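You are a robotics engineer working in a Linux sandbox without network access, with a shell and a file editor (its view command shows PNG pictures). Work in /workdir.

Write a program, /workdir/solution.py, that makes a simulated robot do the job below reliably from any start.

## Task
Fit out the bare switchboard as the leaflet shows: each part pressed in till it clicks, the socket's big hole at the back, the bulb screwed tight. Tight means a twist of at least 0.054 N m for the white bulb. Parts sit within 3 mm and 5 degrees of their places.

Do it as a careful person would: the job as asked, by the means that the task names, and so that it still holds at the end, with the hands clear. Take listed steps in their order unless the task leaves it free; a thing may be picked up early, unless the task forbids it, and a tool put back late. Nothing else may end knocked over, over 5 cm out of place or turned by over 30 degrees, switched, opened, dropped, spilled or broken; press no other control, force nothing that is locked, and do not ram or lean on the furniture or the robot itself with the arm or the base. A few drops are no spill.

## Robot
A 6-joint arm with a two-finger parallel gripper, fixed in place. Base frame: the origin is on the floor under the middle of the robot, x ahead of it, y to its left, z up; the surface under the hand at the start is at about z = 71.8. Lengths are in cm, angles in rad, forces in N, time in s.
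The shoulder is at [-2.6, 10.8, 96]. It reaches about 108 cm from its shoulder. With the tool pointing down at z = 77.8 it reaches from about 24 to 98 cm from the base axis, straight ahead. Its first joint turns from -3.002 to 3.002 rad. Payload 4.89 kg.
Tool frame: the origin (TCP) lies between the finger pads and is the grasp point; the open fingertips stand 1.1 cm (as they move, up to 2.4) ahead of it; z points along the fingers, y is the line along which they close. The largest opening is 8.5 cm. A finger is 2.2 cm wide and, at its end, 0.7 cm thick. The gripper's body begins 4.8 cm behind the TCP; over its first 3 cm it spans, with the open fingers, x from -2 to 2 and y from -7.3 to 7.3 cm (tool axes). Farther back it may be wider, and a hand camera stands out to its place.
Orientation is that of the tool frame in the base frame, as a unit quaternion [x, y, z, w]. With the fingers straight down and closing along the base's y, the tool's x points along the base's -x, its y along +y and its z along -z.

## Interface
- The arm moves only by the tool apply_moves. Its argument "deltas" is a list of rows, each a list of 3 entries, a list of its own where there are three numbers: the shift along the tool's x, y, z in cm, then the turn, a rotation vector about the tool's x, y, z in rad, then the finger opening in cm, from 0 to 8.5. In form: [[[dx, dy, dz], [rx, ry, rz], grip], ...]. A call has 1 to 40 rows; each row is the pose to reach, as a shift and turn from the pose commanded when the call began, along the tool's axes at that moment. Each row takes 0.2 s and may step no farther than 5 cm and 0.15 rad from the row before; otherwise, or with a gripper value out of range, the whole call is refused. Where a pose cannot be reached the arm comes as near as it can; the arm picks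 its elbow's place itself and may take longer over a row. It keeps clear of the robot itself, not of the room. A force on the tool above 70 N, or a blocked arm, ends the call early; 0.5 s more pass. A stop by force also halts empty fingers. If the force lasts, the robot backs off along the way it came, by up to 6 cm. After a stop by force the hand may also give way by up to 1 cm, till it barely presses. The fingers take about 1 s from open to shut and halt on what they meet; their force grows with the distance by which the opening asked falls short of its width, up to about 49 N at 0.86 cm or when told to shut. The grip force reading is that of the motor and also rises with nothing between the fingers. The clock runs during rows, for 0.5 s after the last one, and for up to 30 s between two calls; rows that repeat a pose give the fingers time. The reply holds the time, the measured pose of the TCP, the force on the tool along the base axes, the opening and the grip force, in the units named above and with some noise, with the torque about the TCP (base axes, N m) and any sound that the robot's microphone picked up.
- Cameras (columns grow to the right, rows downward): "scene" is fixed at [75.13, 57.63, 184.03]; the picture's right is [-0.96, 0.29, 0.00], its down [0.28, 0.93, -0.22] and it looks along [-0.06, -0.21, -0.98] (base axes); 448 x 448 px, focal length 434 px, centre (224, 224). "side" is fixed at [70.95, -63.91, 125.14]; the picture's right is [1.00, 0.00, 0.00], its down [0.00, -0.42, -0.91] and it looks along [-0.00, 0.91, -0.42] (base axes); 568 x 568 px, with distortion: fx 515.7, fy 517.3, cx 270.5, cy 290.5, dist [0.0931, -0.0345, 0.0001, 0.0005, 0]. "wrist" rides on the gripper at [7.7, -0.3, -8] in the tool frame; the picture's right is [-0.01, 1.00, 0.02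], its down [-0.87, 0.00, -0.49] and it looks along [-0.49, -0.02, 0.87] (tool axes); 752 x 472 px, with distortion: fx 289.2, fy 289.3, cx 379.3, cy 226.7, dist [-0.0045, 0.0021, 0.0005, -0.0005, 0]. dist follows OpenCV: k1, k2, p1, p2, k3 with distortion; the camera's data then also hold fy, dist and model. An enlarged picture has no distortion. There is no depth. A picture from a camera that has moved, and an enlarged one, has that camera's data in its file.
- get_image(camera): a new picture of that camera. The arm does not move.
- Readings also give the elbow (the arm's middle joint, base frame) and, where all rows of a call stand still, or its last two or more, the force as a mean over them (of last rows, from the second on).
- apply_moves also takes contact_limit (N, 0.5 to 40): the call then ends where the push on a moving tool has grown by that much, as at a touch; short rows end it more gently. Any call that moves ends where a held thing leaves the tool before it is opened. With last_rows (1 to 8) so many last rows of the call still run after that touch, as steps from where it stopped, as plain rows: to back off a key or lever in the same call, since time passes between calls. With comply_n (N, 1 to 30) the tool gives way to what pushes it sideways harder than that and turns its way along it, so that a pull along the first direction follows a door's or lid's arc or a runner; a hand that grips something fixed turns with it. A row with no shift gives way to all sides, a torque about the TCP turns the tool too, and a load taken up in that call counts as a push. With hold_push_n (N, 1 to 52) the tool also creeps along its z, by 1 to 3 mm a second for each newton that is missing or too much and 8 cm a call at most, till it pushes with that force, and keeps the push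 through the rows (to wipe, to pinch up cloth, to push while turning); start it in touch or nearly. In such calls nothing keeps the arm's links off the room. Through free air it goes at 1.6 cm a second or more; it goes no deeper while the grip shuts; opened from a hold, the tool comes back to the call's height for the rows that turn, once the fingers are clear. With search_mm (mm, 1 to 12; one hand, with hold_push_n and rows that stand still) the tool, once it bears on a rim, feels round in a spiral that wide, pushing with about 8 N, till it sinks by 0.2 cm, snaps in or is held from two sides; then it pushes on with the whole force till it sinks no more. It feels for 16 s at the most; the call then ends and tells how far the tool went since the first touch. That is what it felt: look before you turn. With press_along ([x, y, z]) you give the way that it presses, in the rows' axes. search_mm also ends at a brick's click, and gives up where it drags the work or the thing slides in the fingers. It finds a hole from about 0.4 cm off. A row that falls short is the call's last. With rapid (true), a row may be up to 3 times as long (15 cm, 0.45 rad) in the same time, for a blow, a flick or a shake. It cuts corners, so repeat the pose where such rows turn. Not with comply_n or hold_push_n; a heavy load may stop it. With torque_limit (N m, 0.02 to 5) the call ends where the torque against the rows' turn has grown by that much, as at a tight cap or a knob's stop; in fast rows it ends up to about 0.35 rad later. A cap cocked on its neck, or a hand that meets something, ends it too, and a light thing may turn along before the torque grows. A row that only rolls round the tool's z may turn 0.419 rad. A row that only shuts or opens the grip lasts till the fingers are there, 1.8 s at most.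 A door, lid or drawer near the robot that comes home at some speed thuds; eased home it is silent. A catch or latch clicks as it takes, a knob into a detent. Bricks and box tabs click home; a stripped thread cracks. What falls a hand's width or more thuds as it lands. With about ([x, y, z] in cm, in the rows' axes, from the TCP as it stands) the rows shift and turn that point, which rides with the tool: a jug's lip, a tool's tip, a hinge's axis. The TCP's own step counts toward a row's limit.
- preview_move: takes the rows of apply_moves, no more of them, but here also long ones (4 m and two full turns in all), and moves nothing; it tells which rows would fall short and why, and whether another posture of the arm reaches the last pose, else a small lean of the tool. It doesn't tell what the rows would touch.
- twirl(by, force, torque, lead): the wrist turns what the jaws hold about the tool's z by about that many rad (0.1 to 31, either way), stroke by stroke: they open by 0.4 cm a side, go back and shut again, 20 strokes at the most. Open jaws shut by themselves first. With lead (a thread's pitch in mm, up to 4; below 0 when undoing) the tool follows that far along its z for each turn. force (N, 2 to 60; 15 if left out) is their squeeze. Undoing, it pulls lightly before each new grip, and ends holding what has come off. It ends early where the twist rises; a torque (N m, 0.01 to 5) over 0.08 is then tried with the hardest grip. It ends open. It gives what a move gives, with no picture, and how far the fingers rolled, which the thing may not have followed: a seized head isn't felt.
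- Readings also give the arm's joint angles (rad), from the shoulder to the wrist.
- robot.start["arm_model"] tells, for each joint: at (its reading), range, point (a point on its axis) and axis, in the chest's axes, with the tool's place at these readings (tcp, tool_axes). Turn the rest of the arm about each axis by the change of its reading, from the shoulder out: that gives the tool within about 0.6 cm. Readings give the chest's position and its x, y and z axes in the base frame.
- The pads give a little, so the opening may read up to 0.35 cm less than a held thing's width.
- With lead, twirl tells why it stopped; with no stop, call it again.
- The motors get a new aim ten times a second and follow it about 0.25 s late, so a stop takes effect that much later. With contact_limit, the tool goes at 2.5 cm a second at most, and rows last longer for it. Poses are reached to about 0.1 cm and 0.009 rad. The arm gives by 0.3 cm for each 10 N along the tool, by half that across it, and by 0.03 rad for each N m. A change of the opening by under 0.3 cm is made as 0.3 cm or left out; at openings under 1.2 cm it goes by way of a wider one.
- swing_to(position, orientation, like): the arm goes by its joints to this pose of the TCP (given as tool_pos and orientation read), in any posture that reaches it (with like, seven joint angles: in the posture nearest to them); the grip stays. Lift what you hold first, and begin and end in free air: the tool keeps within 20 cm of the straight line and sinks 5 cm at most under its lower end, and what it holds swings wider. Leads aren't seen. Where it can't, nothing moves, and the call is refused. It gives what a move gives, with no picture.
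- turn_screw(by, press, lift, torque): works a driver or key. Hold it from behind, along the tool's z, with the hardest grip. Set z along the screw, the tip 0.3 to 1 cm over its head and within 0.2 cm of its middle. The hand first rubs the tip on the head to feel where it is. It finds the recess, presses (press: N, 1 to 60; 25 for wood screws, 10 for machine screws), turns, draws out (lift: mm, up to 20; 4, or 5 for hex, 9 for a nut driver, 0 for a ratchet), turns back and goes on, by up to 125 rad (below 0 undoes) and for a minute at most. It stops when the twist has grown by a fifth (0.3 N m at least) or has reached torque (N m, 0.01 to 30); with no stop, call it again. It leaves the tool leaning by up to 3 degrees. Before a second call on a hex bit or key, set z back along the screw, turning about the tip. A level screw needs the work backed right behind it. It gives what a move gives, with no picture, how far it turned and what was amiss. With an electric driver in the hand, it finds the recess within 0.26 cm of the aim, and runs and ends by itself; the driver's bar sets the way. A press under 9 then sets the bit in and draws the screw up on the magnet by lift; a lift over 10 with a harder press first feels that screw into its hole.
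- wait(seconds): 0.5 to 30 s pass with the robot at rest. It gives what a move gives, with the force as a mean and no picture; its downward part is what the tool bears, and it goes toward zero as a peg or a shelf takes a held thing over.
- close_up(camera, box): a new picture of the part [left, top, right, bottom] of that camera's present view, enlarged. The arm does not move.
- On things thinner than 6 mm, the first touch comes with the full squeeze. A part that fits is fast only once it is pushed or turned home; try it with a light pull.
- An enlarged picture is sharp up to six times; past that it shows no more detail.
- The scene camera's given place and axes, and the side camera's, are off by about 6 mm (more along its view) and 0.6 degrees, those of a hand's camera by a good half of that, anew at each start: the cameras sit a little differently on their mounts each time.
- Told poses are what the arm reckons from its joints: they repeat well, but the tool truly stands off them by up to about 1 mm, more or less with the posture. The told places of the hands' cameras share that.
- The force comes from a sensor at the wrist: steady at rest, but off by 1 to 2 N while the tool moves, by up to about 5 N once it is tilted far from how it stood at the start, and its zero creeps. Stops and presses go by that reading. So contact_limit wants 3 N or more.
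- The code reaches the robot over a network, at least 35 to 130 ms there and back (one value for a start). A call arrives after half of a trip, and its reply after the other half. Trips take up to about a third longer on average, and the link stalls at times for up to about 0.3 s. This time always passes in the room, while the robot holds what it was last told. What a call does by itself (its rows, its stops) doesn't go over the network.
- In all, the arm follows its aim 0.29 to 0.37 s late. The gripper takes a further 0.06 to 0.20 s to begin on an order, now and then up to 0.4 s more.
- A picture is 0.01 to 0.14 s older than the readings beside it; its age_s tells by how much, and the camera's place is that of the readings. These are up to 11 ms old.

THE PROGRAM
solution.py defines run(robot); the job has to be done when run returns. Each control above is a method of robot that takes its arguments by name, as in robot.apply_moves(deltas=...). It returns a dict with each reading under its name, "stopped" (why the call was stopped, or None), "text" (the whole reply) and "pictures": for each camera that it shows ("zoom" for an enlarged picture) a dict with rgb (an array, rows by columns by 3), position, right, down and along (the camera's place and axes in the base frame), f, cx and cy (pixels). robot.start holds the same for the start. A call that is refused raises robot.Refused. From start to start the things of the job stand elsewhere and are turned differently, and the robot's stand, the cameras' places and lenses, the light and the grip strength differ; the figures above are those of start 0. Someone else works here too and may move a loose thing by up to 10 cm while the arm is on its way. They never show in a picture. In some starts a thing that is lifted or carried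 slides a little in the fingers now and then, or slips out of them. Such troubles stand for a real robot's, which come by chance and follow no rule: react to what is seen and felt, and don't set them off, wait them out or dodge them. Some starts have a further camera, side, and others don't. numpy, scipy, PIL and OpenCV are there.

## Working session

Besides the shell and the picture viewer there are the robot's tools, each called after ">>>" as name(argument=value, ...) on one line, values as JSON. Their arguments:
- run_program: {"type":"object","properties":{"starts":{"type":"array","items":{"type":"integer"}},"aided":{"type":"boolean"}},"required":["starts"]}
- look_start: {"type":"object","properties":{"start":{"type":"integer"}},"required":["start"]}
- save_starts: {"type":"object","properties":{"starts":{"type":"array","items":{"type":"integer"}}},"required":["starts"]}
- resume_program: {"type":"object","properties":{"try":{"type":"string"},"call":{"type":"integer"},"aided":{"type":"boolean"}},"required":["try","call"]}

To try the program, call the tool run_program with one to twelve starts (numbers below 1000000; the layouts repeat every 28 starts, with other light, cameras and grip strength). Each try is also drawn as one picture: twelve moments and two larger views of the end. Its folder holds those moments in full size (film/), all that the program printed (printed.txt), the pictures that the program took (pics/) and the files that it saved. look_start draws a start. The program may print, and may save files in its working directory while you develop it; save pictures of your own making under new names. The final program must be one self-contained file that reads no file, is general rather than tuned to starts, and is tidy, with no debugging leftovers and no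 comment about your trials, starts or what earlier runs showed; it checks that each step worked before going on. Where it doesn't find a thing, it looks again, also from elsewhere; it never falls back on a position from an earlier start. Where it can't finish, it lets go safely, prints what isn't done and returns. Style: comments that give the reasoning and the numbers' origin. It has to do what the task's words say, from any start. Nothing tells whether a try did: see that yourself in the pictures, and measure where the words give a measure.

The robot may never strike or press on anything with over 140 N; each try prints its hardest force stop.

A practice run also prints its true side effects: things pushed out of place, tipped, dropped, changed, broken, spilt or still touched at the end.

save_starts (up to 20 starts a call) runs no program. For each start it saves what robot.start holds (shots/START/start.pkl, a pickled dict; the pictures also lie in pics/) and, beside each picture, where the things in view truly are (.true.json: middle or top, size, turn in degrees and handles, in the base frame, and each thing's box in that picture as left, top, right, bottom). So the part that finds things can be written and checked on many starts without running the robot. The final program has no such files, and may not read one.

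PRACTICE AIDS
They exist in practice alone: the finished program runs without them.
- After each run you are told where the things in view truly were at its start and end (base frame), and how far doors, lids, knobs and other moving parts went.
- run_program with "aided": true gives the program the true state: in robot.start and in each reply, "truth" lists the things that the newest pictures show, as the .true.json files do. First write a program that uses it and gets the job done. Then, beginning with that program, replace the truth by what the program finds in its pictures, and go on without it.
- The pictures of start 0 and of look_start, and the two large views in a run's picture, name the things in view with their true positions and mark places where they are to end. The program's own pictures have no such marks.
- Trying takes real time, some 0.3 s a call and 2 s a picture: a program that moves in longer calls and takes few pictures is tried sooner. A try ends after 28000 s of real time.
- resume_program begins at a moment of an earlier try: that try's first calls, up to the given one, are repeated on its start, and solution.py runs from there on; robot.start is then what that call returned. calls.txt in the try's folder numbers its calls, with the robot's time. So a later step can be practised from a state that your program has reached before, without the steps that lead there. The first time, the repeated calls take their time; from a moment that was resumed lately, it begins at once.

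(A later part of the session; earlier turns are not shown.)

```bash
cd /workdir; cat src/00_head.py src/01_note.py src/10_shape.py src/20_parts.py
```

```text
"""Fit out the switchboard as its leaflet shows.

Lengths are in cm, angles in rad, forces in N. A pose is a 4 x 4 matrix in the base frame.
"""
import collections
import contextlib
import functools
import itertools

import cv2
import numpy as np
from scipy.optimize import least_squares
from scipy.spatial import ConvexHull
from scipy.spatial.transform import Rotation

# ------------------------------------------------------------------ geometry

X, Y, Z = np.eye(3)
DOWN = np.diag([-1.0, 1.0, -1.0])  # fingers down, closing along y, camera toward the robot
norm = np.linalg.norm


def unit(v):
    return v / np.maximum(norm(v, axis=-1, keepdims=True), 1e-9)


def turn(vector):
    return cv2.Rodrigues(np.asarray(vector, float))[0]


def turn_vector(matrix):
    return Rotation.from_matrix(matrix[:3, :3]).as_rotvec()


def turn_onto(a, b):
    """The least turn that takes the unit vector a to b."""
    axis = np.cross(a, b)
    angle = np.arctan2(norm(axis), np.dot(a, b))
    if norm(axis) < 1e-6:
        axis = np.cross(a, Y if abs(a[1]) < 0.9 else X)
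    return turn(unit(axis) * angle)


def pose(rotation=np.eye(3), place=(0, 0, 0)):
    result = np.eye(4)
    result[:3, :3], result[:3, 3] = rotation, place
    return result


def inverse(T):
    return pose(T[:3, :3].T, -T[:3, :3].T @ T[:3, 3])


def apply(T, points):
    return np.asarray(points, float) @ T[:3, :3].T + T[:3, 3]


def shifted(T, by):
    return pose(T[:3, :3], T[:3, 3] + by)


def turned(T, vector, about):
    R = turn(vector)
    return pose(R, about - R @ about) @ T


def heading(v):
    return np.arctan2(v[1], v[0])


def tilt(T):
    return np.arccos(np.clip(T[2, 2], -1, 1))


def levelled(T, z=None):
    return pose(turn(Z * heading(T[:, 0])), (T[0, 3], T[1, 3], T[2, 3] if z is None else z))


def wrap(angle):
    return (angle + np.pi) % (2 * np.pi) - np.pi


def grid(*axes):
    return np.array(list(itertools.product(*axes)), float)


import time, pickle, traceback, base64  # DEV
np.set_printoptions(precision=2, suppress=True, linewidth=200)  # DEV
RESUME = None  # DEV


class Tap:  # DEV
    n, job, snaps, log = 0, None, {}, []

    def __init__(s, r): s.r = r; s.start = r.start; s.Refused = r.Refused

    def __getattr__(s, name):
        def f(**k):
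            Tap.n += 1
            o = getattr(s.r, name)(**k)
            j = Tap.job
            if o.get("stopped") and "changed by as much" not in o["stopped"] and name != "twirl": note("    stop:", o["stopped"][:110])
            if j:
                P = lambda p: p and (p.name, p.pose.copy())
                Tap.snaps[Tap.n] = dict({a: b for a, b in j.__dict__.items() if a not in ("arm", "eyes")}, clutter=list(j.clutter), loose=[P(p) for p in j.loose],
                                        fitted=[P(p) for p in j.fitted], held=P(j.held), mount=j.eyes.mount, cast=j.eyes.cast, bracket=j.eyes.bracket, opening=j.arm.opening,
                                        reply={a: b for a, b in o.items() if a != "pictures"}, call=(name, k), width=j.arm.width)
            return o
        return f


def note(*items):  # DEV
    Tap.log.append(f"{Tap.n} " + " ".join(str(round(float(i), 2) if isinstance(i, (float, np.floating)) else i) for i in items))


def print(*items, _print=print, **k):  # DEV
    note("!!", *items); _print(*items, **k)


def restore(j, d):  # DEV
    j.picked = []
    for a, b in d.items():
        if a not in ("mount", "cast", "bracket", "opening", "reply", "call", "width"): setattr(j, a, b)
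    P = lambda p: p and Part(p[0], j.scale, p[1])
    j.loose, j.fitted, j.held = [P(p) for p in j.loose], [P(p) for p in j.fitted], P(j.held)
    j.eyes.mount, j.eyes.cast, j.arm.opening = d["mount"], d.get("cast", (1.04, 1.01, .95)), d["opening"]


# ------------------------------------------------------------------ shapes

HUES = ("white", "bright", "dark", "orange", "red", "blue", "brass", "steel", "wood")


def circle(radius, z, x=0.0, y=0.0, n=24):
    a = np.arange(n) * 2 * np.pi / n
    return np.column_stack([x + radius * np.cos(a), y + radius * np.sin(a), np.full(n, z)])


def oblong(width, length, z, x=0.0, y=0.0):
    return np.array([[x + i * width / 2, y + j * length / 2, z] for i, j in ((-1, -1), (1, -1), (1, 1), (-1, 1))])


def box(width, length, z0, z1, x=0.0, y=0.0):
    return np.vstack([oblong(width, length, z, x, y) for z in (z0, z1)])


def rod(radius, z0, z1, x=0.0, y=0.0, n=24):
    return np.vstack([circle(radius, z, x, y, n) for z in (z0, z1)])


def rounded(core, radius):
    """The corners of a solid that is the core grown by a radius."""
    ways = unit(np.array([w for w in grid(*[(-1, 0, 1)] * 3) if w.any()]))
    return (core[:, None] + radius * ways).reshape(-1, 3)


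def along_edge(a, b, spacing):
    """An edge cut into pieces (middle, direction, length)."""
    n = max(1, round(norm(b - a) / spacing))
    return [(a + (b - a) * (i + 0.5) / n, unit(b - a), norm(b - a) / n) for i in range(n)]


def along_outline(outline, spacing):
    return [piece for a, b in zip(outline, np.roll(outline, -1, 0)) for piece in along_edge(a, b, spacing)]


class Shape:
    """A thing made of convex solids (colour, corners) and of flat marks on them (colour, outline)."""

    def __init__(self, solids, marks=(), scale=1.0, spacing=0.3):
        self.colours = [colour for colour, _ in solids]
        self.solids = [corners * scale for _, corners in solids]
        self.marks = [(colour, outline * scale) for colour, outline in marks]
        self.corners = np.vstack(self.solids)
        self.middle = (self.corners.min(0) + self.corners.max(0)) / 2
        self.radius = norm(self.corners - self.middle, axis=1).max()
        planes, edges, patches = [], [], []
        for index, (colour, corners) in enumerate(zip(self.colours, self.solids)):
            hull = ConvexHull(corners)
            normals = hull.equations[:, :3]
            planes.append(np.unique(hull.equations.round(6), axis=0))
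            for face, (vertices, neighbours) in enumerate(zip(hull.simplices, hull.neighbors)):
                for k, other in enumerate(neighbours):
                    bend = normals[face] @ normals[other]
                    if other > face and bend < 0.9999:
                        # A bend of under 53 degrees is a facet of something round: it shows only as outline.
                        edges += [(*piece, normals[face], normals[other], bend < 0.6, False, index, colour)
                                  for piece in along_edge(*corners[np.delete(vertices, k)], spacing)]
            patches += [(point, normal, index, HUES.index(colour)) for point, normal in self._scatter(hull, 2 * spacing)]
        for colour, outline in self.marks:
            normal = unit(np.cross(outline[1] - outline[0], outline[2] - outline[1]))
            edges += [(*piece, normal, np.cross(piece[1], normal), True, True, -1, colour)
                      for piece in along_outline(outline, spacing)]
        self.planes = np.vstack(planes)
        self.first_plane = np.cumsum([0] + [len(p) for p in planes[:-1]])
        (self.point, self.tangent, self.length, self.face_a, self.face_b, self.sharp, self.is_mark, self.owner,
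         self.edge_colour) = map(np.array, zip(*edges))
        self.patch, self.patch_normal, self.patch_owner, self.patch_hue = map(np.array, zip(*patches))

    @staticmethod
    def _scatter(hull, spacing):
        """Points spread evenly over a hull's faces (by an additive sequence), with their normals."""
        a, b, c = hull.points[hull.simplices].transpose(1, 0, 2)
        area = np.cumsum(norm(np.cross(b - a, c - a), axis=1)) / 2
        i = np.arange(max(4, int(area[-1] / spacing ** 2))) + 0.5
        face = np.searchsorted(area, i / len(i) * area[-1])
        u, v = np.sqrt(i * 0.7548777 % 1)[:, None], (i * 0.5698403 % 1)[:, None]
        return zip((1 - u) * a[face] + u * (1 - v) * b[face] + u * v * c[face], hull.equations[face, :3])

    def distance(self, points):
        """How far points (in the shape's frame) lie outside it, at least; below 0 inside."""
        heights = points @ self.planes[:, :3].T + self.planes[:, 3]
        return np.maximum.reduceat(heights, self.first_plane, axis=1).min(1)

    def hides(self, points, eye, owner=None):
        """Whether a solid, other than a point's own, lies between that point and the eye."""
        height = points @ self.planes[:, :3].T + self.planes[:, 3] + 0.004
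        rise = (eye - points) @ self.planes[:, :3].T
        cut = -height / np.where(abs(rise) < 1e-9, 1e-9, rise)
        enter = np.maximum.reduceat(np.where(rise < -1e-9, cut, 0), self.first_plane, axis=1)
        leave = np.minimum.reduceat(np.where(rise < -1e-9, 1, cut), self.first_plane, axis=1)
        crossed = np.minimum(leave, 1) > np.maximum(enter, 0)
        if owner is not None:
            crossed &= owner[:, None] != np.arange(len(self.solids))
        return crossed.any(1)

    def edges_seen(self, eye):
        """The edge pieces that show from the eye, and for each whether it bounds its solid or mark."""
        sight = eye - self.point
        a, b = (sight * self.face_a).sum(1) > 0, (sight * self.face_b).sum(1) > 0
        index = np.flatnonzero(np.where(self.is_mark, a, (a != b) | (a & self.sharp)))
        index = index[~self.hides(self.point[index], eye, self.owner[index])]
        return index, np.where(self.is_mark, self.edge_colour != "crease", a != b)[index]

    def patches_seen(self, eye):
        index = np.flatnonzero((unit(eye - self.patch) * self.patch_normal).sum(1) > 0.3)
        return index[~self.hides(self.patch[index], eye, self.patch_owner[index])]


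# ------------------------------------------------------------------ the parts
# All sizes were measured by fitting these models to close pictures. They hold for a board 26 cm long;
# the whole kit comes larger or smaller by one factor, which is measured on the board at the start.
# A part's frame has its origin in the middle of its foot and z up. The board's frame has its origin in
# the middle of its top, x to the right and y to the back, as in the leaflet's view from above.


def switch_solids(width, rocker_colour):
    return [("dark", box(width - 0.43, 4.17, 0, 1.4)), ("white", box(width, 4.6, 1.4, 2.2)),
            (rocker_colour, rounded(box(width - 1.32, 2.68, 2.2, 2.71), 0.15))]


def adaptor_body():
    corners = [(side * x, y) for side in (1, -1) for x, y in ((0.55, 1.39), (1.11, -1.09))]
    return np.vstack([rod(r, z0, z1, x, y, 16) for x, y in corners for r, z0, z1 in ((0.71, 1.53, 3.46), (0.61, 1.41, 3.58))])


def bulb_glass():
    rings = [circle(2.26 * np.cos(a), 4.99 + 2.26 * np.sin(a), n=16) for a in np.radians(range(-20, 90, 20))]
    return np.vstack([circle(1.2, 1.78, n=16)] + rings)


PINS = ((0, 1.28, 0.36), (0.95, -0.94, 0.26), (-0.95, -0.94, 0.26))  # x, y, radius; the big one is at the back


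def grip(axis, width, z0, z1, length=0.0, y=0.0):
    """Two faces to grip: the closing axis (None: any way across a round part), their distance, middle and size."""
    return axis, width, np.array([0, y, (z0 + z1) / 2]), np.array([length, z1 - z0])


# folds: in how many turns about z the part looks the same (0: round). depth: how far it sinks into its seat.
# press: (closing axis, opening, z) at which the fingertips bear evenly on its top, clear of rockers and shafts.
# blob: the colours that give it away. rests: its axes that usually point up. twins: turns that hardly show.
KINDS = {
    "bulb holder": dict(
        solids=[("dark", rod(1.9, 0, 1.4)), ("white", rod(2.51, 1.4, 2.2)), ("brass", rod(1.56, 2.5, 4.1))],
        marks=[("bore", circle(1.12, 4.1))],
        grips=[grip(None, 3.1, 2.5, 4.1), grip(None, 5.0, 1.4, 2.2)],
        folds=0, depth=1.4, press=(None, 1.9, 4.1), blob=["bright"], rests=[Z]),
    "socket": dict(
        solids=[("dark", box(4.57, 4.57, 0, 1.4)), ("white", box(5, 5, 1.4, 3))],
        marks=[("hole", circle(r + 0.02, 3, x, y, 12)) for x, y, r in PINS],
        grips=[grip(X, 5.0, 1.4, 3.0, 5.0), grip(Y, 5.0, 1.4, 3.0, 5.0)],
        folds=1, depth=1.4, press=(None, 0, 3.0), blob=["bright"], rests=[Z], twins=(90, 180, 270)),
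    "fuse base": dict(
        solids=[("white", box(2.58, 4.78, 0, 1.4)), ("white", box(3, 5.2, 1.4, 2.6))],
        marks=[("hole", oblong(1.05, 0.35, 2.6, 0, y)) for y in (1.4, -1.4)],
        grips=[grip(X, 3.0, 1.4, 2.6, 5.2), grip(Y, 5.2, 1.4, 2.6, 3.0)],
        folds=2, depth=1.4, press=(None, 0, 2.6), blob=["bright"], rests=[Z]),
    "pilot lamp": dict(
        solids=[("dark", np.vstack([circle(0.7, 0), rod(0.8, 0.1, 1.4)])),
                ("orange", np.vstack([rod(1.05, 1.4, 2.5), circle(0.7, 2.9)]))],
        marks=[("crease", circle(0.7, 2.9))],
        grips=[grip(None, 2.1, 1.4, 2.5), grip(Z, 2.9, 0.95, 1.95, 1.0)],
        folds=0, depth=1.4, press=(None, 0, 2.9), blob=["orange"], rests=[Z, X, -Z]),
    "white switch": dict(
        solids=switch_solids(2.6, "white"), marks=[],
        grips=[grip(X, 2.6, 1.4, 2.2, 4.6), grip(Y, 4.6, 1.4, 2.2, 2.6)],
        folds=2, depth=1.4, press=(Y, 3.6, 2.2), blob=["bright"], rests=[Z]),
    "regulator": dict(
        solids=[("dark", box(4.17, 4.17, 0, 1.4)), ("white", box(4.6, 4.6, 1.4, 2.35)),
                ("steel", np.vstack([rod(0.3, 2.35, 3.2, n=12), circle(0.2, 3.35, n=12)]))],
        marks=[("hole", circle(0.1, 2.37, x, y, 8)) for x, y, _ in circle(1.86, 0, n=8)],
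        grips=[grip(X, 4.6, 1.4, 2.35, 4.6), grip(Y, 4.6, 1.4, 2.35, 4.6)],
        folds=4, depth=1.4, press=(None, 1.4, 2.35), blob=["bright"], rests=[Z]),
    "red switch": dict(
        solids=switch_solids(3.0, "red"), marks=[],
        grips=[grip(X, 3.0, 1.4, 2.2, 4.6), grip(Y, 4.6, 1.4, 2.2, 3.0)],
        folds=2, depth=1.4, press=(Y, 3.6, 2.2), blob=["red", "bright"], rests=[Z]),
    "fuse carrier": dict(
        solids=[("white", box(2.39, 4.79, 1, 1.75)), ("white", rounded(box(0.87, 3.5, 1.75, 2.94), 0.25))]
        + [("brass", box(0.97, 0.28, 0, 1, 0, y)) for y in (1.4, -1.4)], marks=[],
        grips=[grip(X, 1.4, 1.75, 3.0, 3.5), grip(Y, 4.8, 1.0, 1.75, 2.4), grip(Y, 4.0, 1.75, 3.0, 0.9)],
        folds=2, depth=1.0, press=(None, 0, 3.2), blob=["bright"], rests=[Z, X - 0.36 * Z]),
    "knob": dict(
        solids=[("dark", np.vstack([rod(1.4, 0, 1.03), circle(1.32, 1.75), circle(1.2, 1.9)]))],
        marks=[("hole", circle(0.33, 0, n=12)[::-1])],
        grips=[grip(None, 2.78, 0.0, 1.5)],
        folds=0, depth=0.95, press=(None, 0, 1.9), blob=["dark"], rests=[Z, -Z]),
    "adaptor": dict(
        solids=[("blue", adaptor_body())] + [("brass", rod(r, 0, 1.41, x, y, 12)) for x, y, r in PINS], marks=[],
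        grips=[grip(Y, 3.9, 1.5, 3.45, 1.1, 0.15), grip(X, 3.64, 1.5, 3.45, 0, -1.09)],
        folds=1, depth=1.4, press=(None, 0, 3.58), blob=["blue"], rests=[Z, X, -X, Y], twins=(80, 120, 180, 240, 280)),
    "bulb": dict(
        solids=[("steel", np.vstack([circle(0.88, 0), rod(1.09, 0.2, 1.78)])), ("white", bulb_glass())], marks=[],
        grips=[grip(None, 4.45, 4.95, 5.05)],
        folds=0, depth=1.6, press=None, blob=["bright"], rests=[Z, X + 0.25 * Z]),
}
TUMBLED = {0: [X, -Z], 1: [X, -X, Y, -Y, -Z], 2: [X, Y, -Z], 4: [X, -Z]}  # other rests, by the number of folds
SURE, LIKELY = 0.74, 0.57  # likeness of a part that is beyond doubt, and the least that counts

# The leaflet's steps 2 to 7 in their order: the part, and where its foot ends in the board's frame.
STEPS = [("bulb holder", (-8.5, 3.4, -1.4)), ("socket", (8.5, 3.4, -1.4)),
         ("fuse base", (-2, 3.4, -1.4)), ("pilot lamp", (2.6, 3.4, -1.4)),
         ("white switch", (-10, -4, -1.4)), ("white switch", (-5.2, -4, -1.4)),
         ("regulator", (1.5, -4, -1.4)), ("red switch", (8.5, -4, -1.4)),
         ("fuse carrier", (-2, 3.4, 0.2)), ("knob", (1.5, -4, 1.0)),
         ("adaptor", (8.5, 3.4, 0.2)), ("bulb", (-8.5, 3.4, 1.18))]
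GOES_ON = {"fuse carrier": "fuse base", "knob": "regulator", "adaptor": "socket", "bulb": "bulb holder"}

ROUGH_TABLE = 71.8  # as the task tells it, good to about 1 cm; only the first search starts from it
SIZES = (0.94, 1.0, 1.06)  # the kit's sizes that this search tries
BOARD_HEIGHT = 4.0
BOARD_SOLIDS = [("wood", box(26, 16, -3.6, 0))]  # it stands on feet
BOARD_HOLES = [circle(1.93, 0, -8.5, 3.4), oblong(4.64, 4.64, 0, 8.5, 3.4), oblong(2.64, 4.84, 0, -2, 3.4),
               circle(0.82, 0, 2.6, 3.4), oblong(2.24, 4.24, 0, -10, -4), oblong(2.24, 4.24, 0, -5.2, -4),
               oblong(4.24, 4.24, 0, 1.5, -4), oblong(2.64, 4.24, 0, 8.5, -4)]
BOARD_MARKS = [("hole", hole) for hole in BOARD_HOLES] + [
    ("screw", circle(0.317, 0, x, y, 8)) for x, y, _ in oblong(24.4, 14.4, 0)]

# The wooden tray that the parts come on, with a raised rack along its back; its origin is on the table.
TRAY_TOP = 0.85
TRAY_SOLIDS = [("wood", box(31, 22, 0, TRAY_TOP)), ("wood", box(22, 7, TRAY_TOP, 1.75, 3.7, 7))]
RACK_HOLES = np.array([[x, 7, 0] for x in (-4.3, 3.8, 11.4)])
TRAY_OUTLINES = [oblong(31, 22, 0), oblong(22, 7, 0, 3.7, 7)]

# The leaflet is a card that leans back over a foot plate; its origin is the middle of its lower edge.
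LEAFLET_CARD = np.array([[x, y + back, z] for x in (-20, 20) for y, z in ((0, 0), (12.8, 27.2)) for back in (0, 0.15)])
LEAFLET_BULK = np.vstack([LEAFLET_CARD * [1.02, 1, 1.01] - 0.4 * Y, oblong(40, 13, 0, 0, 6.5), oblong(26, 18.4, 0, 0, 9.2)])
LEAFLET_FOOT = box(40, 18.4, 0, 0.3, 0, 9.2)

# ------------------------------------------------------------------ the hand's shape

PAD_WIDTH, PAD_THICKNESS, PAD_LENGTH = 2.2, 0.75, 3.75
WIDE_OPEN = 8.5


def tip_reach(opening):
    """How far the fingertips stand ahead of the TCP: each pad swings on a link 5.75 cm long."""
    return np.sqrt(5.75 ** 2 - (opening / 2 - 0.57) ** 2) - 3.32


def hand_boxes(opening):
    """Boxes (low corner, high corner) round the hand in the tool frame, read off side views of it.
    The first four are the fingers."""
    y, tip = opening / 2, tip_reach(opening)
    paired = [(1.1, y, y + PAD_THICKNESS, tip - PAD_LENGTH, tip), (0.75, y + 0.7, y + 1.4, tip - 4.3, tip - 0.55),
              (1.45, y + 0.1, y + 1.8, tip - 5.3, tip - 3.7), (1.95, y, y + 3.4, -6, tip - 4.3),
              (1.95, 0, 7.3, -10, -4.8), (1.3, y + 1.5, min(7.5, y + 4.8), -5, tip - 5.5)]
    boxes = [[(-x, *ends[:1], z0), (x, *ends[1:], z1)] for x, y0, y1, z0, z1 in paired for ends in ((y0, y1), (-y1, -y0))]
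    return np.array(boxes + [[(-3.9, -3.9, -29), (3.9, 3.9, -10)], [(-5.5, -1.5, -12.2), (-3, 1.5, -8.1)],
                             [(3, -2.1, -12.8), (10.2, 2.1, -7.4)]])


@functools.lru_cache(None)
def hand_points(opening):
    """Points all over the fingers, and points all over the rest of the hand."""
    def skin(low, high, spacing):
        points = grid(*[np.linspace(a, b, int((b - a) / spacing) + 2) for a, b in zip(low, high)])
        return points[((points == low) | (points == high)).any(1)]
    boxes = hand_boxes(opening)
    return np.vstack([skin(*b, 0.4) for b in boxes[:4]]), np.vstack([skin(*b, 1.3) for b in boxes[4:]])
```

```bash
cd /workdir; cat src/30_vision.py src/32_find.py; cat lib.py; cat resume.py; cat src/99_dev.py
```

```text
# ------------------------------------------------------------------ pictures and fitting


def camera_pose(picture):
    axes = np.column_stack([picture["right"], picture["down"], picture["along"]])
    return pose(Rotation.from_matrix(axes).as_matrix(), picture["position"])


class View:
    """A picture without distortion, with its camera and with a mask of what the hand covers."""

    def __init__(self, picture, mount=np.eye(4), cast=1.0):
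        self.rgb, self.f, self.cast = np.ascontiguousarray(picture["rgb"]), picture["f"], np.float32(cast)
        self.centre = np.array([picture["cx"], picture["cy"]]) - 0.5  # pixel i spans i to i + 1
        if "dist" in picture:
            lens = np.array([[self.f, 0, self.centre[0]], [0, picture["fy"], self.centre[1]], [0, 0, 1]])
            ideal = lens.copy()
            ideal[1, 1] = self.f
            self.rgb = cv2.undistort(self.rgb, lens, np.array(picture["dist"], float), None, ideal)
        self.size = np.array(self.rgb.shape[1::-1])
        self.told = camera_pose(picture)
        self.pose = self.told @ mount
        self.free = np.ones(self.rgb.shape[:2], np.uint8)
        self._tones, self._lines = {}, {}

    @property
    def eye(self):
        return self.pose[:3, 3]

    def project(self, points):
        local = (points - self.eye) @ self.pose[:3, :3]
        return self.centre + self.f * local[..., :2] / np.maximum(local[..., 2:], 0.5)

    def rays(self, pixels):
        flat = (np.asarray(pixels, float) - self.centre) / self.f
        return unit(np.concatenate([flat, np.ones_like(flat[..., :1])], -1)) @ self.pose[:3, :3].T

    def on_level(self, pixels, z):
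        rays = self.rays(pixels)
        return self.eye + rays * (z - self.eye[2]) / rays[..., 2:]

    def density(self, point):
        """Pixels to the cm at a point."""
        return self.f / max(3.0, (point - self.eye) @ self.pose[:3, 2])

    def cover(self, corners):
        outline = cv2.convexHull(np.clip(self.project(corners), -9000, 9000).astype(np.int32))
        cv2.fillConvexPoly(self.free, outline, 0)

    def at(self, image, pixels):
        column, row = ((pixels[..., i] + 0.5).astype(np.int32).clip(0, self.size[i] - 1) for i in (0, 1))
        return image.reshape(-1, *image.shape[2:]).take(row * self.size[0] + column, axis=0)

    def shows(self, pixels):
        return (pixels > 2).all(-1) & (pixels < self.size - 3).all(-1) & (self.at(self.free, pixels) > 0)

    def tone(self, blur=1):
        """The square root of the colours, so that edges in the dark count about as much as bright ones."""
        if blur not in self._tones:
            self._tones[blur] = cv2.GaussianBlur(np.sqrt(self.rgb.astype(np.float32) + 8), (0, 0), blur)
        return self._tones[blur]

    def greys(self):
        """The tints of all pixels that are nearly grey."""
        rgb = cv2.blur(self.rgb, (3, 3)).astype(np.float32)
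        grey = rgb[(rgb.min(2) > 0.65 * rgb.max(2)) & (rgb.max(2) < 245) & (rgb.min(2) > 40)]
        return grey / grey.mean(1, keepdims=True)

    def colours(self):
        """For each pixel, which of the HUES it may be."""
        rgb = (cv2.blur(self.rgb, (3, 3)).astype(np.float32) + 1) / self.cast
        r, g, b = np.moveaxis(rgb, -1, 0)
        low, high = rgb.min(2), rgb.max(2)
        white = min(255, max(np.percentile(low, 99), 2.6 * np.median(low)))  # the counter has a third of its brightness
        pale, warm = low > 0.62 * high, (b < 0.65 * r) & (g > 0.55 * r)
        self.dev = rgb  # DEV
        return np.dstack([pale & (low > 0.42 * white), pale & (low > 0.64 * white), (high < 0.5 * white) & (high - low < 24),
                          (b < 0.54 * r) & (g < 0.72 * r) & (g - b > 0.13 * r) & (r - g > 52),
                          (g < 0.55 * r) & (g - b < 0.2 * r) & (r > 100), (b > 1.35 * r) & (b - r > 18),
                          warm, low > 0.5 * high, warm])

    def lines(self, spread):
        spread = round(1.25 ** round(np.log(max(spread, 1)) / np.log(1.25)), 2)
        if spread not in self._lines:
            self._lines[spread] = line_map(self.tone(), cv2.erode(self.free, np.ones((5, 5))), spread)
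        return self._lines[spread]


def line_map(tone, valid, spread):
    """The edges of a picture, smeared by spread pixels, as (cos, sin) of twice their direction.
    Its product with that of a model's edge is about 1 on a like edge, and averages to 0 in clutter."""
    dx, dy = cv2.Sobel(tone, -1, 1, 0) / 4, cv2.Sobel(tone, -1, 0, 1) / 4
    xx, yy, xy = (dx * dx).sum(2), (dy * dy).sum(2), (dx * dy).sum(2)
    thin = cv2.Canny((dx * 1000).astype(np.int16), (dy * 1000).astype(np.int16), 60, 100, L2gradient=True) > 0
    lines = np.dstack([yy - xx, -2 * xy]) * (thin * valid / (xx + yy + 0.3 ** 2))[..., None]
    lines = cv2.GaussianBlur(lines.astype(np.float32), (0, 0), spread) * np.float32(2.5 * spread)
    return lines / np.maximum(1, norm(lines, axis=2, keepdims=True))


def doubled(direction):
    x, y = np.moveaxis(unit(direction), -1, 0)
    return np.stack([x * x - y * y, 2 * x * y], -1).astype(np.float32)


class Edges:
    """Where a picture shows the edges of a shape, sought within reach (cm) of where a pose puts them."""

    def __init__(self, shape, T, view, reach, others=()):
        index, bounds = shape.edges_seen(apply(inverse(T), view.eye))
        points = apply(T, shape.point[index])
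        keep = view.shows(view.project(points)) & ~hidden(points, view.eye, others)
        index, bounds, points = index[keep], bounds[keep], points[keep]
        self.local, self.length, self.colour = shape.point[index], shape.length[index], shape.edge_colour[index]
        self.bounds, self.is_mark, self.view = bounds, shape.is_mark[index], view
        self.plane, self.strength, self.miss = np.zeros((0, 3)), np.zeros(0), np.zeros(0)
        if not len(index):
            return
        pixels = view.project(points)
        along = view.project(points + 0.01 * shape.tangent[index] @ T[:3, :3].T) - pixels
        density = view.f / np.maximum((points - view.eye) @ view.pose[:3, 2], 3)
        self.length = self.length * np.minimum(1, norm(along, axis=1) / (0.01 * density))  # as foreshortened
        along = unit(along)
        outward = view.project(points + 0.01 * (shape.face_a + shape.face_b)[index] @ T[:3, :3].T) - pixels
        outward[self.is_mark] = (view.project(points + 0.01 * shape.face_b[index] @ T[:3, :3].T) - pixels)[self.is_mark]
        across = along[:, ::-1] * [1, -1]
        across *= np.where((across * outward).sum(1) < 0, -1, 1)[:, None]

        span = np.maximum(2.5, reach * density)
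        blur = 1 if np.median(span) < 18 else 2 if np.median(span) < 36 else 4
        steps = np.linspace(-1, 1, 25)
        line = (pixels[:, None] + across[:, None] * (span[:, None] * steps)[..., None])

        def tone(offset):
            where = (line + blur * offset[:, None]).astype(np.float32)
            return cv2.remap(view.tone(blur), where[..., 0], where[..., 1], cv2.INTER_LINEAR,
                             borderMode=cv2.BORDER_REPLICATE)

        change = tone(across) - tone(-across)
        contrast = np.maximum(0, norm(change, axis=2) - 0.7 * norm(tone(along) - tone(-along), axis=2))
        # White plastic is brighter than what lies round it; dark plastic and holes are darker.
        expected = np.isin(self.colour, ("dark", "hole")).astype(int) - (self.colour == "white")
        likely = np.where((expected * bounds)[:, None] * change.sum(2) < 0, 0.25, 1) * contrast
        peak = np.zeros_like(contrast)
        peak[:, 1:-1] = (contrast[:, 1:-1] > contrast[:, :-2]) & (contrast[:, 1:-1] >= contrast[:, 2:])
        best = np.clip((peak * np.sqrt(likely) * np.exp(-steps ** 2)).argmax(1), 1, len(steps) - 2)
        rows = np.arange(len(best))
        a, b, c = (contrast[rows, best + k] for k in (-1, 0, 1))
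        offset = span * (steps[best] + (steps[1] - steps[0]) * np.clip((a - c) / np.minimum(2 * (a - 2 * b + c), -1e-9), -0.5, 0.5))
        found = pixels + across * offset[:, None]
        # Each edge piece found has to lie in a plane through the eye; its normal is kept in the camera's axes.
        self.plane = unit(np.cross(view.rays(found), view.rays(found + along))) @ view.pose[:3, :3]
        self.strength = np.clip(((peak * likely)[rows, best] - 0.08) / 0.35, 0, 1)  # grain alone gives about 0.1
        self.miss = offset / density

    def support(self, tolerance):
        """For each edge piece, from 0 to 1, how plainly the picture shows it just there."""
        return self.strength * np.exp(-0.5 * (self.miss / tolerance) ** 2)

    def errors(self, T, camera=None, scale=1.0):
        camera = self.view.pose if camera is None else camera
        return (apply(inverse(camera) @ T, self.local * scale) * self.plane).sum(1)


def hidden(points, eye, others):
    """Which points are behind one of the others, given as (shape, pose)."""
    result = np.zeros(len(points), bool)
    for shape, T in others:
        near = np.flatnonzero(norm(np.cross(unit(points - eye), apply(T, shape.middle) - eye), axis=1) < shape.radius)
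        if len(near):
            result[near] |= shape.hides(apply(inverse(T), points[near]), apply(inverse(T), eye))
    return result


def fit_pose(shape, T, views, reaches, others=(), slack=(0.5, 0.5, 0.5, 2, 2, 2), axes=np.eye(3)):
    """Move a shape till its edges lie on those in the views, seeking them within ever less reach.
    slack tells how far the pose given may be wrong: three turns and three shifts, in the axes given."""
    first = T
    frame = np.kron(np.eye(2), axes)
    prior = frame @ np.diag(1 / np.square(slack)) @ frame.T
    for reach in reaches:
        seen = [Edges(shape, T, view, reach, others) for view in views]
        planes = np.vstack([e.plane @ e.view.pose[:3, :3].T for e in seen])
        local = np.vstack([e.local for e in seen]) - shape.middle
        trust = np.concatenate([e.strength * e.length for e in seen])
        for spread in (reach / 2, reach / 4, reach / 5):
            error = np.concatenate([e.errors(T) for e in seen])
            # Stray edges count for little, and none for more than the models are worth: half a millimetre.
            weight = trust / (1 + (error / spread) ** 2) / (spread ** 2 + 0.05 ** 2)
            slope = np.hstack([np.cross(local @ T[:3, :3].T, planes), planes])
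            middle = apply(T, shape.middle)
            strayed = np.r_[turn_vector(T[:3, :3] @ first[:3, :3].T), middle - apply(first, shape.middle)]
            step = -np.linalg.solve(slope.T * weight @ slope + prior, slope.T @ (weight * error) + prior @ strayed)
            T = shifted(turned(T, step[:3], middle), step[3:])
    return T


def edge_share(shape, T, views, tolerance, least=1.0, inner=1.0):
    """The share of a shape's edges that the views bear out, counted on at least so many cm of them.
    inner is the weight of edges within one piece of plastic, which often don't show."""
    seen = [Edges(shape, T, view, 2.5 * tolerance) for view in views]
    weights = np.concatenate([e.length * np.where(e.bounds | (e.colour == "wood"), 1, inner) for e in seen])
    return np.concatenate([e.support(tolerance) for e in seen]) @ weights / max(least, weights.sum())


# ------------------------------------------------------------------ finding the large things

LEVEL = (0.003, 0.003, 0.2, 2, 2, 0.1)  # slack for a thing that stands flat on the table
ON_TABLE = (0.0005, 0.0005, 0.2, 2, 2, 0.01)  # the same, once the table's height has been felt
UPRIGHT = (0.0001, 0.0001, 0.3, 2, 2, 2)  # and for one that stands straight at any height


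def find_outlines(view, outlines, middle, radius, scales, yaws, cell=0.35):
    """The likeliest (pose, scale) of a wooden thing's outlines, level at the height of middle and within radius
    of it. The picture is redrawn as if seen from straight above, where each turn and size is one correlation."""
    half = int((norm(outlines[0][:, :2], axis=1).max() + 1.5) * max(scales) / cell) + 2
    steps = np.arange(-int(radius / cell) - half, int(radius / cell) + half + 1) * cell
    ground = np.dstack([*np.meshgrid(steps, steps), np.zeros((len(steps),) * 2)]) + middle
    pixels = view.project(ground).astype(np.float32)
    blur = 1 if view.density(middle) * cell < 3 else 2
    above = cv2.remap(view.tone(blur), pixels[..., 0], pixels[..., 1], cv2.INTER_LINEAR, borderMode=cv2.BORDER_REPLICATE)
    shown = cv2.erode(view.shows(pixels).astype(np.uint8), None)
    warmth = above[..., 0] / above[..., 2]  # wood is redder than the grey counter, whatever the colour cast
    wood = np.clip((warmth - np.percentile(warmth, 30)) / 0.12, 0, 1) * shown
    features = np.dstack([line_map(above, shown, 1.1), wood]).astype(np.float32)
    points, ways, _ = map(np.array, zip(*[piece for outline in outlines for piece in along_outline(outline, cell)]))
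    rim, rim_ways, _ = map(np.array, zip(*along_outline(outlines[0], cell)))
    found = []
    for scale, yaw in itertools.product(scales, yaws):
        R = turn(Z * yaw)
        pattern = np.zeros((2 * half + 1, 2 * half + 1, 3), np.float32)
        for places, channels, values in ((points, slice(2), doubled(ways @ R[:2].T)),
                                         (rim + 1.2 * np.cross(Z, rim_ways), 2, 1), (rim - 1.2 * np.cross(Z, rim_ways), 2, -0.5)):
            column, row = np.rint(places @ R[:2].T * scale / cell).astype(int).T + half
            np.add.at(pattern, (row, column, channels), values)
        _, score, _, (column, row) = cv2.minMaxLoc(cv2.matchTemplate(features, pattern, cv2.TM_CCORR))
        found.append((score, pose(R, ground[row + half, column + half]), scale))
    return [item[1:] for item in sorted(found, key=lambda item: -item[0])[:8]]


@functools.lru_cache(None)
def board_shape(scale, count=0):
    """The board with so many of its parts fitted."""
    solids, marks = list(BOARD_SOLIDS), list(BOARD_MARKS)
    for name, seat in STEPS[:count]:
        kind = KINDS[name]
        solids += [(colour, corners + seat) for colour, corners in kind["solids"] if corners[:, 2].max() > kind["depth"] + 0.05]
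        marks += [(colour, outline + seat) for colour, outline in kind["marks"]]
    return Shape(solids, marks, scale, 0.5)


def fit_board(views, T, shape, reaches, slack=(0.004, 0.004, 0.2, 2, 2, 2)):
    """The board's (share of edges seen, pose) near a guess. The share is over 0.75 where it is, under 0.45 elsewhere."""
    pixel = 1 / views[0].density(T[:3, 3])
    T = fit_pose(shape, T, views, [max(reach, 1.5 * pixel) for reach in reaches], slack=slack)
    return edge_share(shape, T, views, max(0.08, 0.6 * pixel), least=12, inner=0.2), T


def find_board(view, middle, radius, scales, count=0):
    """The board's (share of edges seen, pose, scale), with so many parts fitted."""
    fits, outlines = [], [oblong(26, 16, 0)] + BOARD_HOLES[count:]
    for guess, scale in find_outlines(view, outlines, middle, radius, scales, np.radians(range(0, 360, 4))):
        for half_turn in (0, np.pi):
            T = guess @ pose(turn(Z * half_turn))
            fits.append((*fit_board([view], T, board_shape(scale, count), (1, 0.6, 0.4, 0.15)), scale))
    return max(fits, key=lambda item: item[0])


def find_tray(view, middle, radius, scale):
    """The tray's (share of edges seen, pose); middle lies on the table."""
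    shape, fits = Shape(TRAY_SOLIDS, (), scale, 0.7), []
    for T, _ in find_outlines(view, TRAY_OUTLINES, middle + Z, radius, [scale], np.radians(range(0, 360, 3))):
        for half_turn in (0, np.pi):
            guess = shifted(T, -Z) @ pose(turn(Z * half_turn))
            guess = fit_pose(shape, guess, [view], (1, 0.6, 0.4, 0.3), slack=LEVEL)
            fits.append((edge_share(shape, guess, [view], 0.15, least=150), guess))
    return max(fits, key=lambda item: item[0])


def find_leaflet(views, middle, radius):
    """The leaflet's (share of edges seen, pose, scale), facing the robot; middle lies on the table."""
    places = grid(*[np.arange(-radius, radius, 1.4)] * 2, [0]) + middle
    corners = LEAFLET_CARD[[0, 2, 6, 4]]
    points, ways, _ = map(np.array, zip(*along_outline(corners, 4)))
    inner = points + 0.12 * (corners.mean(0) - points)
    papers = [cv2.blur(((v.rgb.min(2) > 0.7 * v.rgb.max(2)) & (v.rgb.max(2) > 1.2 * np.median(v.rgb))).astype(np.float32), (7, 7))
              for v in views]
    found = []
    for scale, yaw in itertools.product((0.93, 0.97, 1.02, 1.06), heading(middle) - np.pi / 2 + np.radians(np.arange(-60, 70, 5))):
        R, score = turn(Z * yaw), 0
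        for view, paper in zip(views, papers):
            rim = places[:, None] + scale * points @ R.T
            pixels = view.project(rim)
            lines = view.at(view.lines(0.7 * view.density(middle)), pixels)
            agree = (lines * doubled(view.project(rim + ways @ R.T) - pixels)).sum(2)
            pale = view.at(paper, view.project(places[:, None] + scale * inner @ R.T))
            score = score + ((agree + 0.5 * pale - 0.3) * view.shows(pixels)).mean(1)
        found.append((score.max(), pose(R, places[score.argmax()]), scale))
    fits = []
    for (_, T, rough), change in itertools.product(sorted(found, key=lambda item: -item[0])[:4], np.linspace(-0.04, 0.04, 5)):
        scale = rough + change
        card = Shape([("white", LEAFLET_CARD)], (), scale, 1.0)
        T = fit_pose(card, T, views, (2.5, 1.5, 0.8, 0.5), slack=LEVEL)
        fits.append((edge_share(card, T, views, 0.25, least=100), T, scale))
    return max(fits, key=lambda item: item[0])


import glob,pickle,sys,time,json
for _f in sorted(glob.glob('/workdir/src/*.py')): exec(compile(open(_f).read(),_f,'exec'))
from mont import mont
from tr import truth,true_scale
np.set_printoptions(precision=2,suppress=True,linewidth=200)
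cv2.setNumThreads(1)
TN={'three-pin module':'socket','china fuse base':'fuse base','fan regulator':'regulator','china fuse carrier':'fuse carrier','regulator knob':'knob','blue adaptor':'adaptor','white bulb':'bulb'}
def draw(sh,T,v,im=None,col=(0,255,0)):
    im=v.rgb[...,::-1].copy() if im is None else im
    idx,_=sh.edges_seen(apply(inverse(T),v.eye)); d=sh.tangent[idx]*sh.length[idx,None]*.3
    for a,b in zip(v.project(apply(T,sh.point[idx]-d)),v.project(apply(T,sh.point[idx]+d))): cv2.line(im,tuple((a*16).astype(int)),tuple((b*16).astype(int)),col,1,cv2.LINE_AA,4)
    return im
class Fake:
    def __init__(s,start): s.start=start
def shot(s): return pickle.load(open(f'/workdir/shots/{s}/start.pkl','rb'))
def load(run):
    d=pickle.load(open(glob.glob(f'/workdir/runs/{run}')[-1]+'/data.pkl','rb'))
    for p in d['pics']: p['rgb']=cv2.imdecode(p['rgb'],1)
    return d
def hview(d,i):
    p=d['pics'][i]; v=View(p,d['mount']); tool=v.told@inverse(d['bracket'])
    for lo,hi in hand_boxes(np.clip(p['grip'],0,8.5))[:12]: v.cover(apply(tool,grid(*zip(lo-.08,hi+.08))))
    return v
def shade(v): return (v.rgb[...,::-1]*(.55+.45*v.free[...,None])+(1-v.free[...,None])*[60,0,0]).astype('u1').copy()
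def rpic(run,n):
    f=glob.glob(f'/workdir/runs/{run}/pics/{n:03d}_*.png')[-1]; p=json.load(open(f[:-3]+'json')); p['rgb']=cv2.imread(f)[...,::-1]; return p
def callpics(run):
    """call number -> picture number"""
    d=glob.glob(f'/workdir/runs/{run}')[-1]
    cs=[(int(l.split()[0]),float(l.split()[1])) for l in open(d+'/calls.txt') if 'close_up' in l or 'get_image' in l]
    ps=sorted(int(f.split('/')[-1].split('_')[0]) for f in glob.glob(d+'/pics/*.png')); ps=[p for p in ps if p]
    return [(c,t,p) for (c,t),p in zip(cs,ps)]
import re
def rig(run):
    d=glob.glob(f'/workdir/runs/{run}')[-1]; s=shot(int(run.split('start')[1])); a=Arm(Fake(s)); br=inverse(a.pose)@camera_pose(s['pictures']['wrist'])
    L=open(d+'/printed.txt').read(); x=np.array(re.findall(r'calibration \[(.*?)\]',L)[-1].split(),float); t=float(re.search(r'touch (\S+)',L).group(1))
    return br,shifted(pose(turn(x[4:7]),x[7:10]),-t*br[2,:3])
def snaps(run): return pickle.load(open(f'/workdir/runs/{run}/snaps.pkl','rb'))
def jobat(run,call):
    d=snaps(run)[call]; j=Job.__new__(Job); j.arm=Arm(Fake(shot(0))); j.eyes=Eyes.__new__(Eyes); j.eyes.bracket=d['bracket']; j.eyes.arm=j.arm; restore(j,d); j.arm.state=dict(j.arm.state,grip_width=d['width']); return j
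def viewat(run,call):
    return jobat(run,call).eyes.from_hand(rpic(run,[p for c,t,p in callpics(run) if c==call][0]))
def say(*a): sys.stdout.write(' '.join(str(round(float(i),2) if isinstance(i,(float,np.floating)) else i) for i in a)+'\n')
def reinspect(run,calls,radius=11,lost=None):
    """replay an inspect; returns job, views, found"""
    j=jobat(run,calls[0]); vs=[viewat(run,c) for c in calls]; it=iter(vs); j.look=lambda *a,**k:next(it)
    return j,vs,j.inspect(vs[0].on_level(vs[0].size/2,j.table+2),radius,lost)
def crop(im,v,p,r=4):
    c=v.project(p); h=r*v.density(p); M=np.array([[200/h,0,200-c[0]*200/h],[0,200/h,200-c[1]*200/h]]); return cv2.warpAffine(im,M,(400,400),flags=cv2.INTER_CUBIC)
"""resume.py run call: builds solution.py with the job's state after that call"""
import sys,pickle,base64,os
os.system('./build.sh'); d=pickle.load(open(f'runs/{sys.argv[1]}/snaps.pkl','rb'))[int(sys.argv[2])+1]; d.pop('reply'); d.pop('call')
s=open('solution.py').read().replace('RESUME = None','RESUME = %r'%base64.b64encode(pickle.dumps(d))); open('solution.py','w').write(s)


def run(robot, _run=run, _init=Job.__init__):  # DEV
    def init(j, r):
        _init(j, r); Tap.job = j
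        if RESUME:
            restore(j, pickle.loads(base64.b64decode(RESUME))); j.look_round = j.survey = lambda: None
    Job.__init__ = init
    try:
        _run(Tap(robot))
    except Exception:
        note(traceback.format_exc()); raise
    finally:
        note("end", time.process_time())
        open("log.txt", "w").write("\n".join(Tap.log) + "\n"); pickle.dump(Tap.snaps, open("snaps.pkl", "wb"))
```

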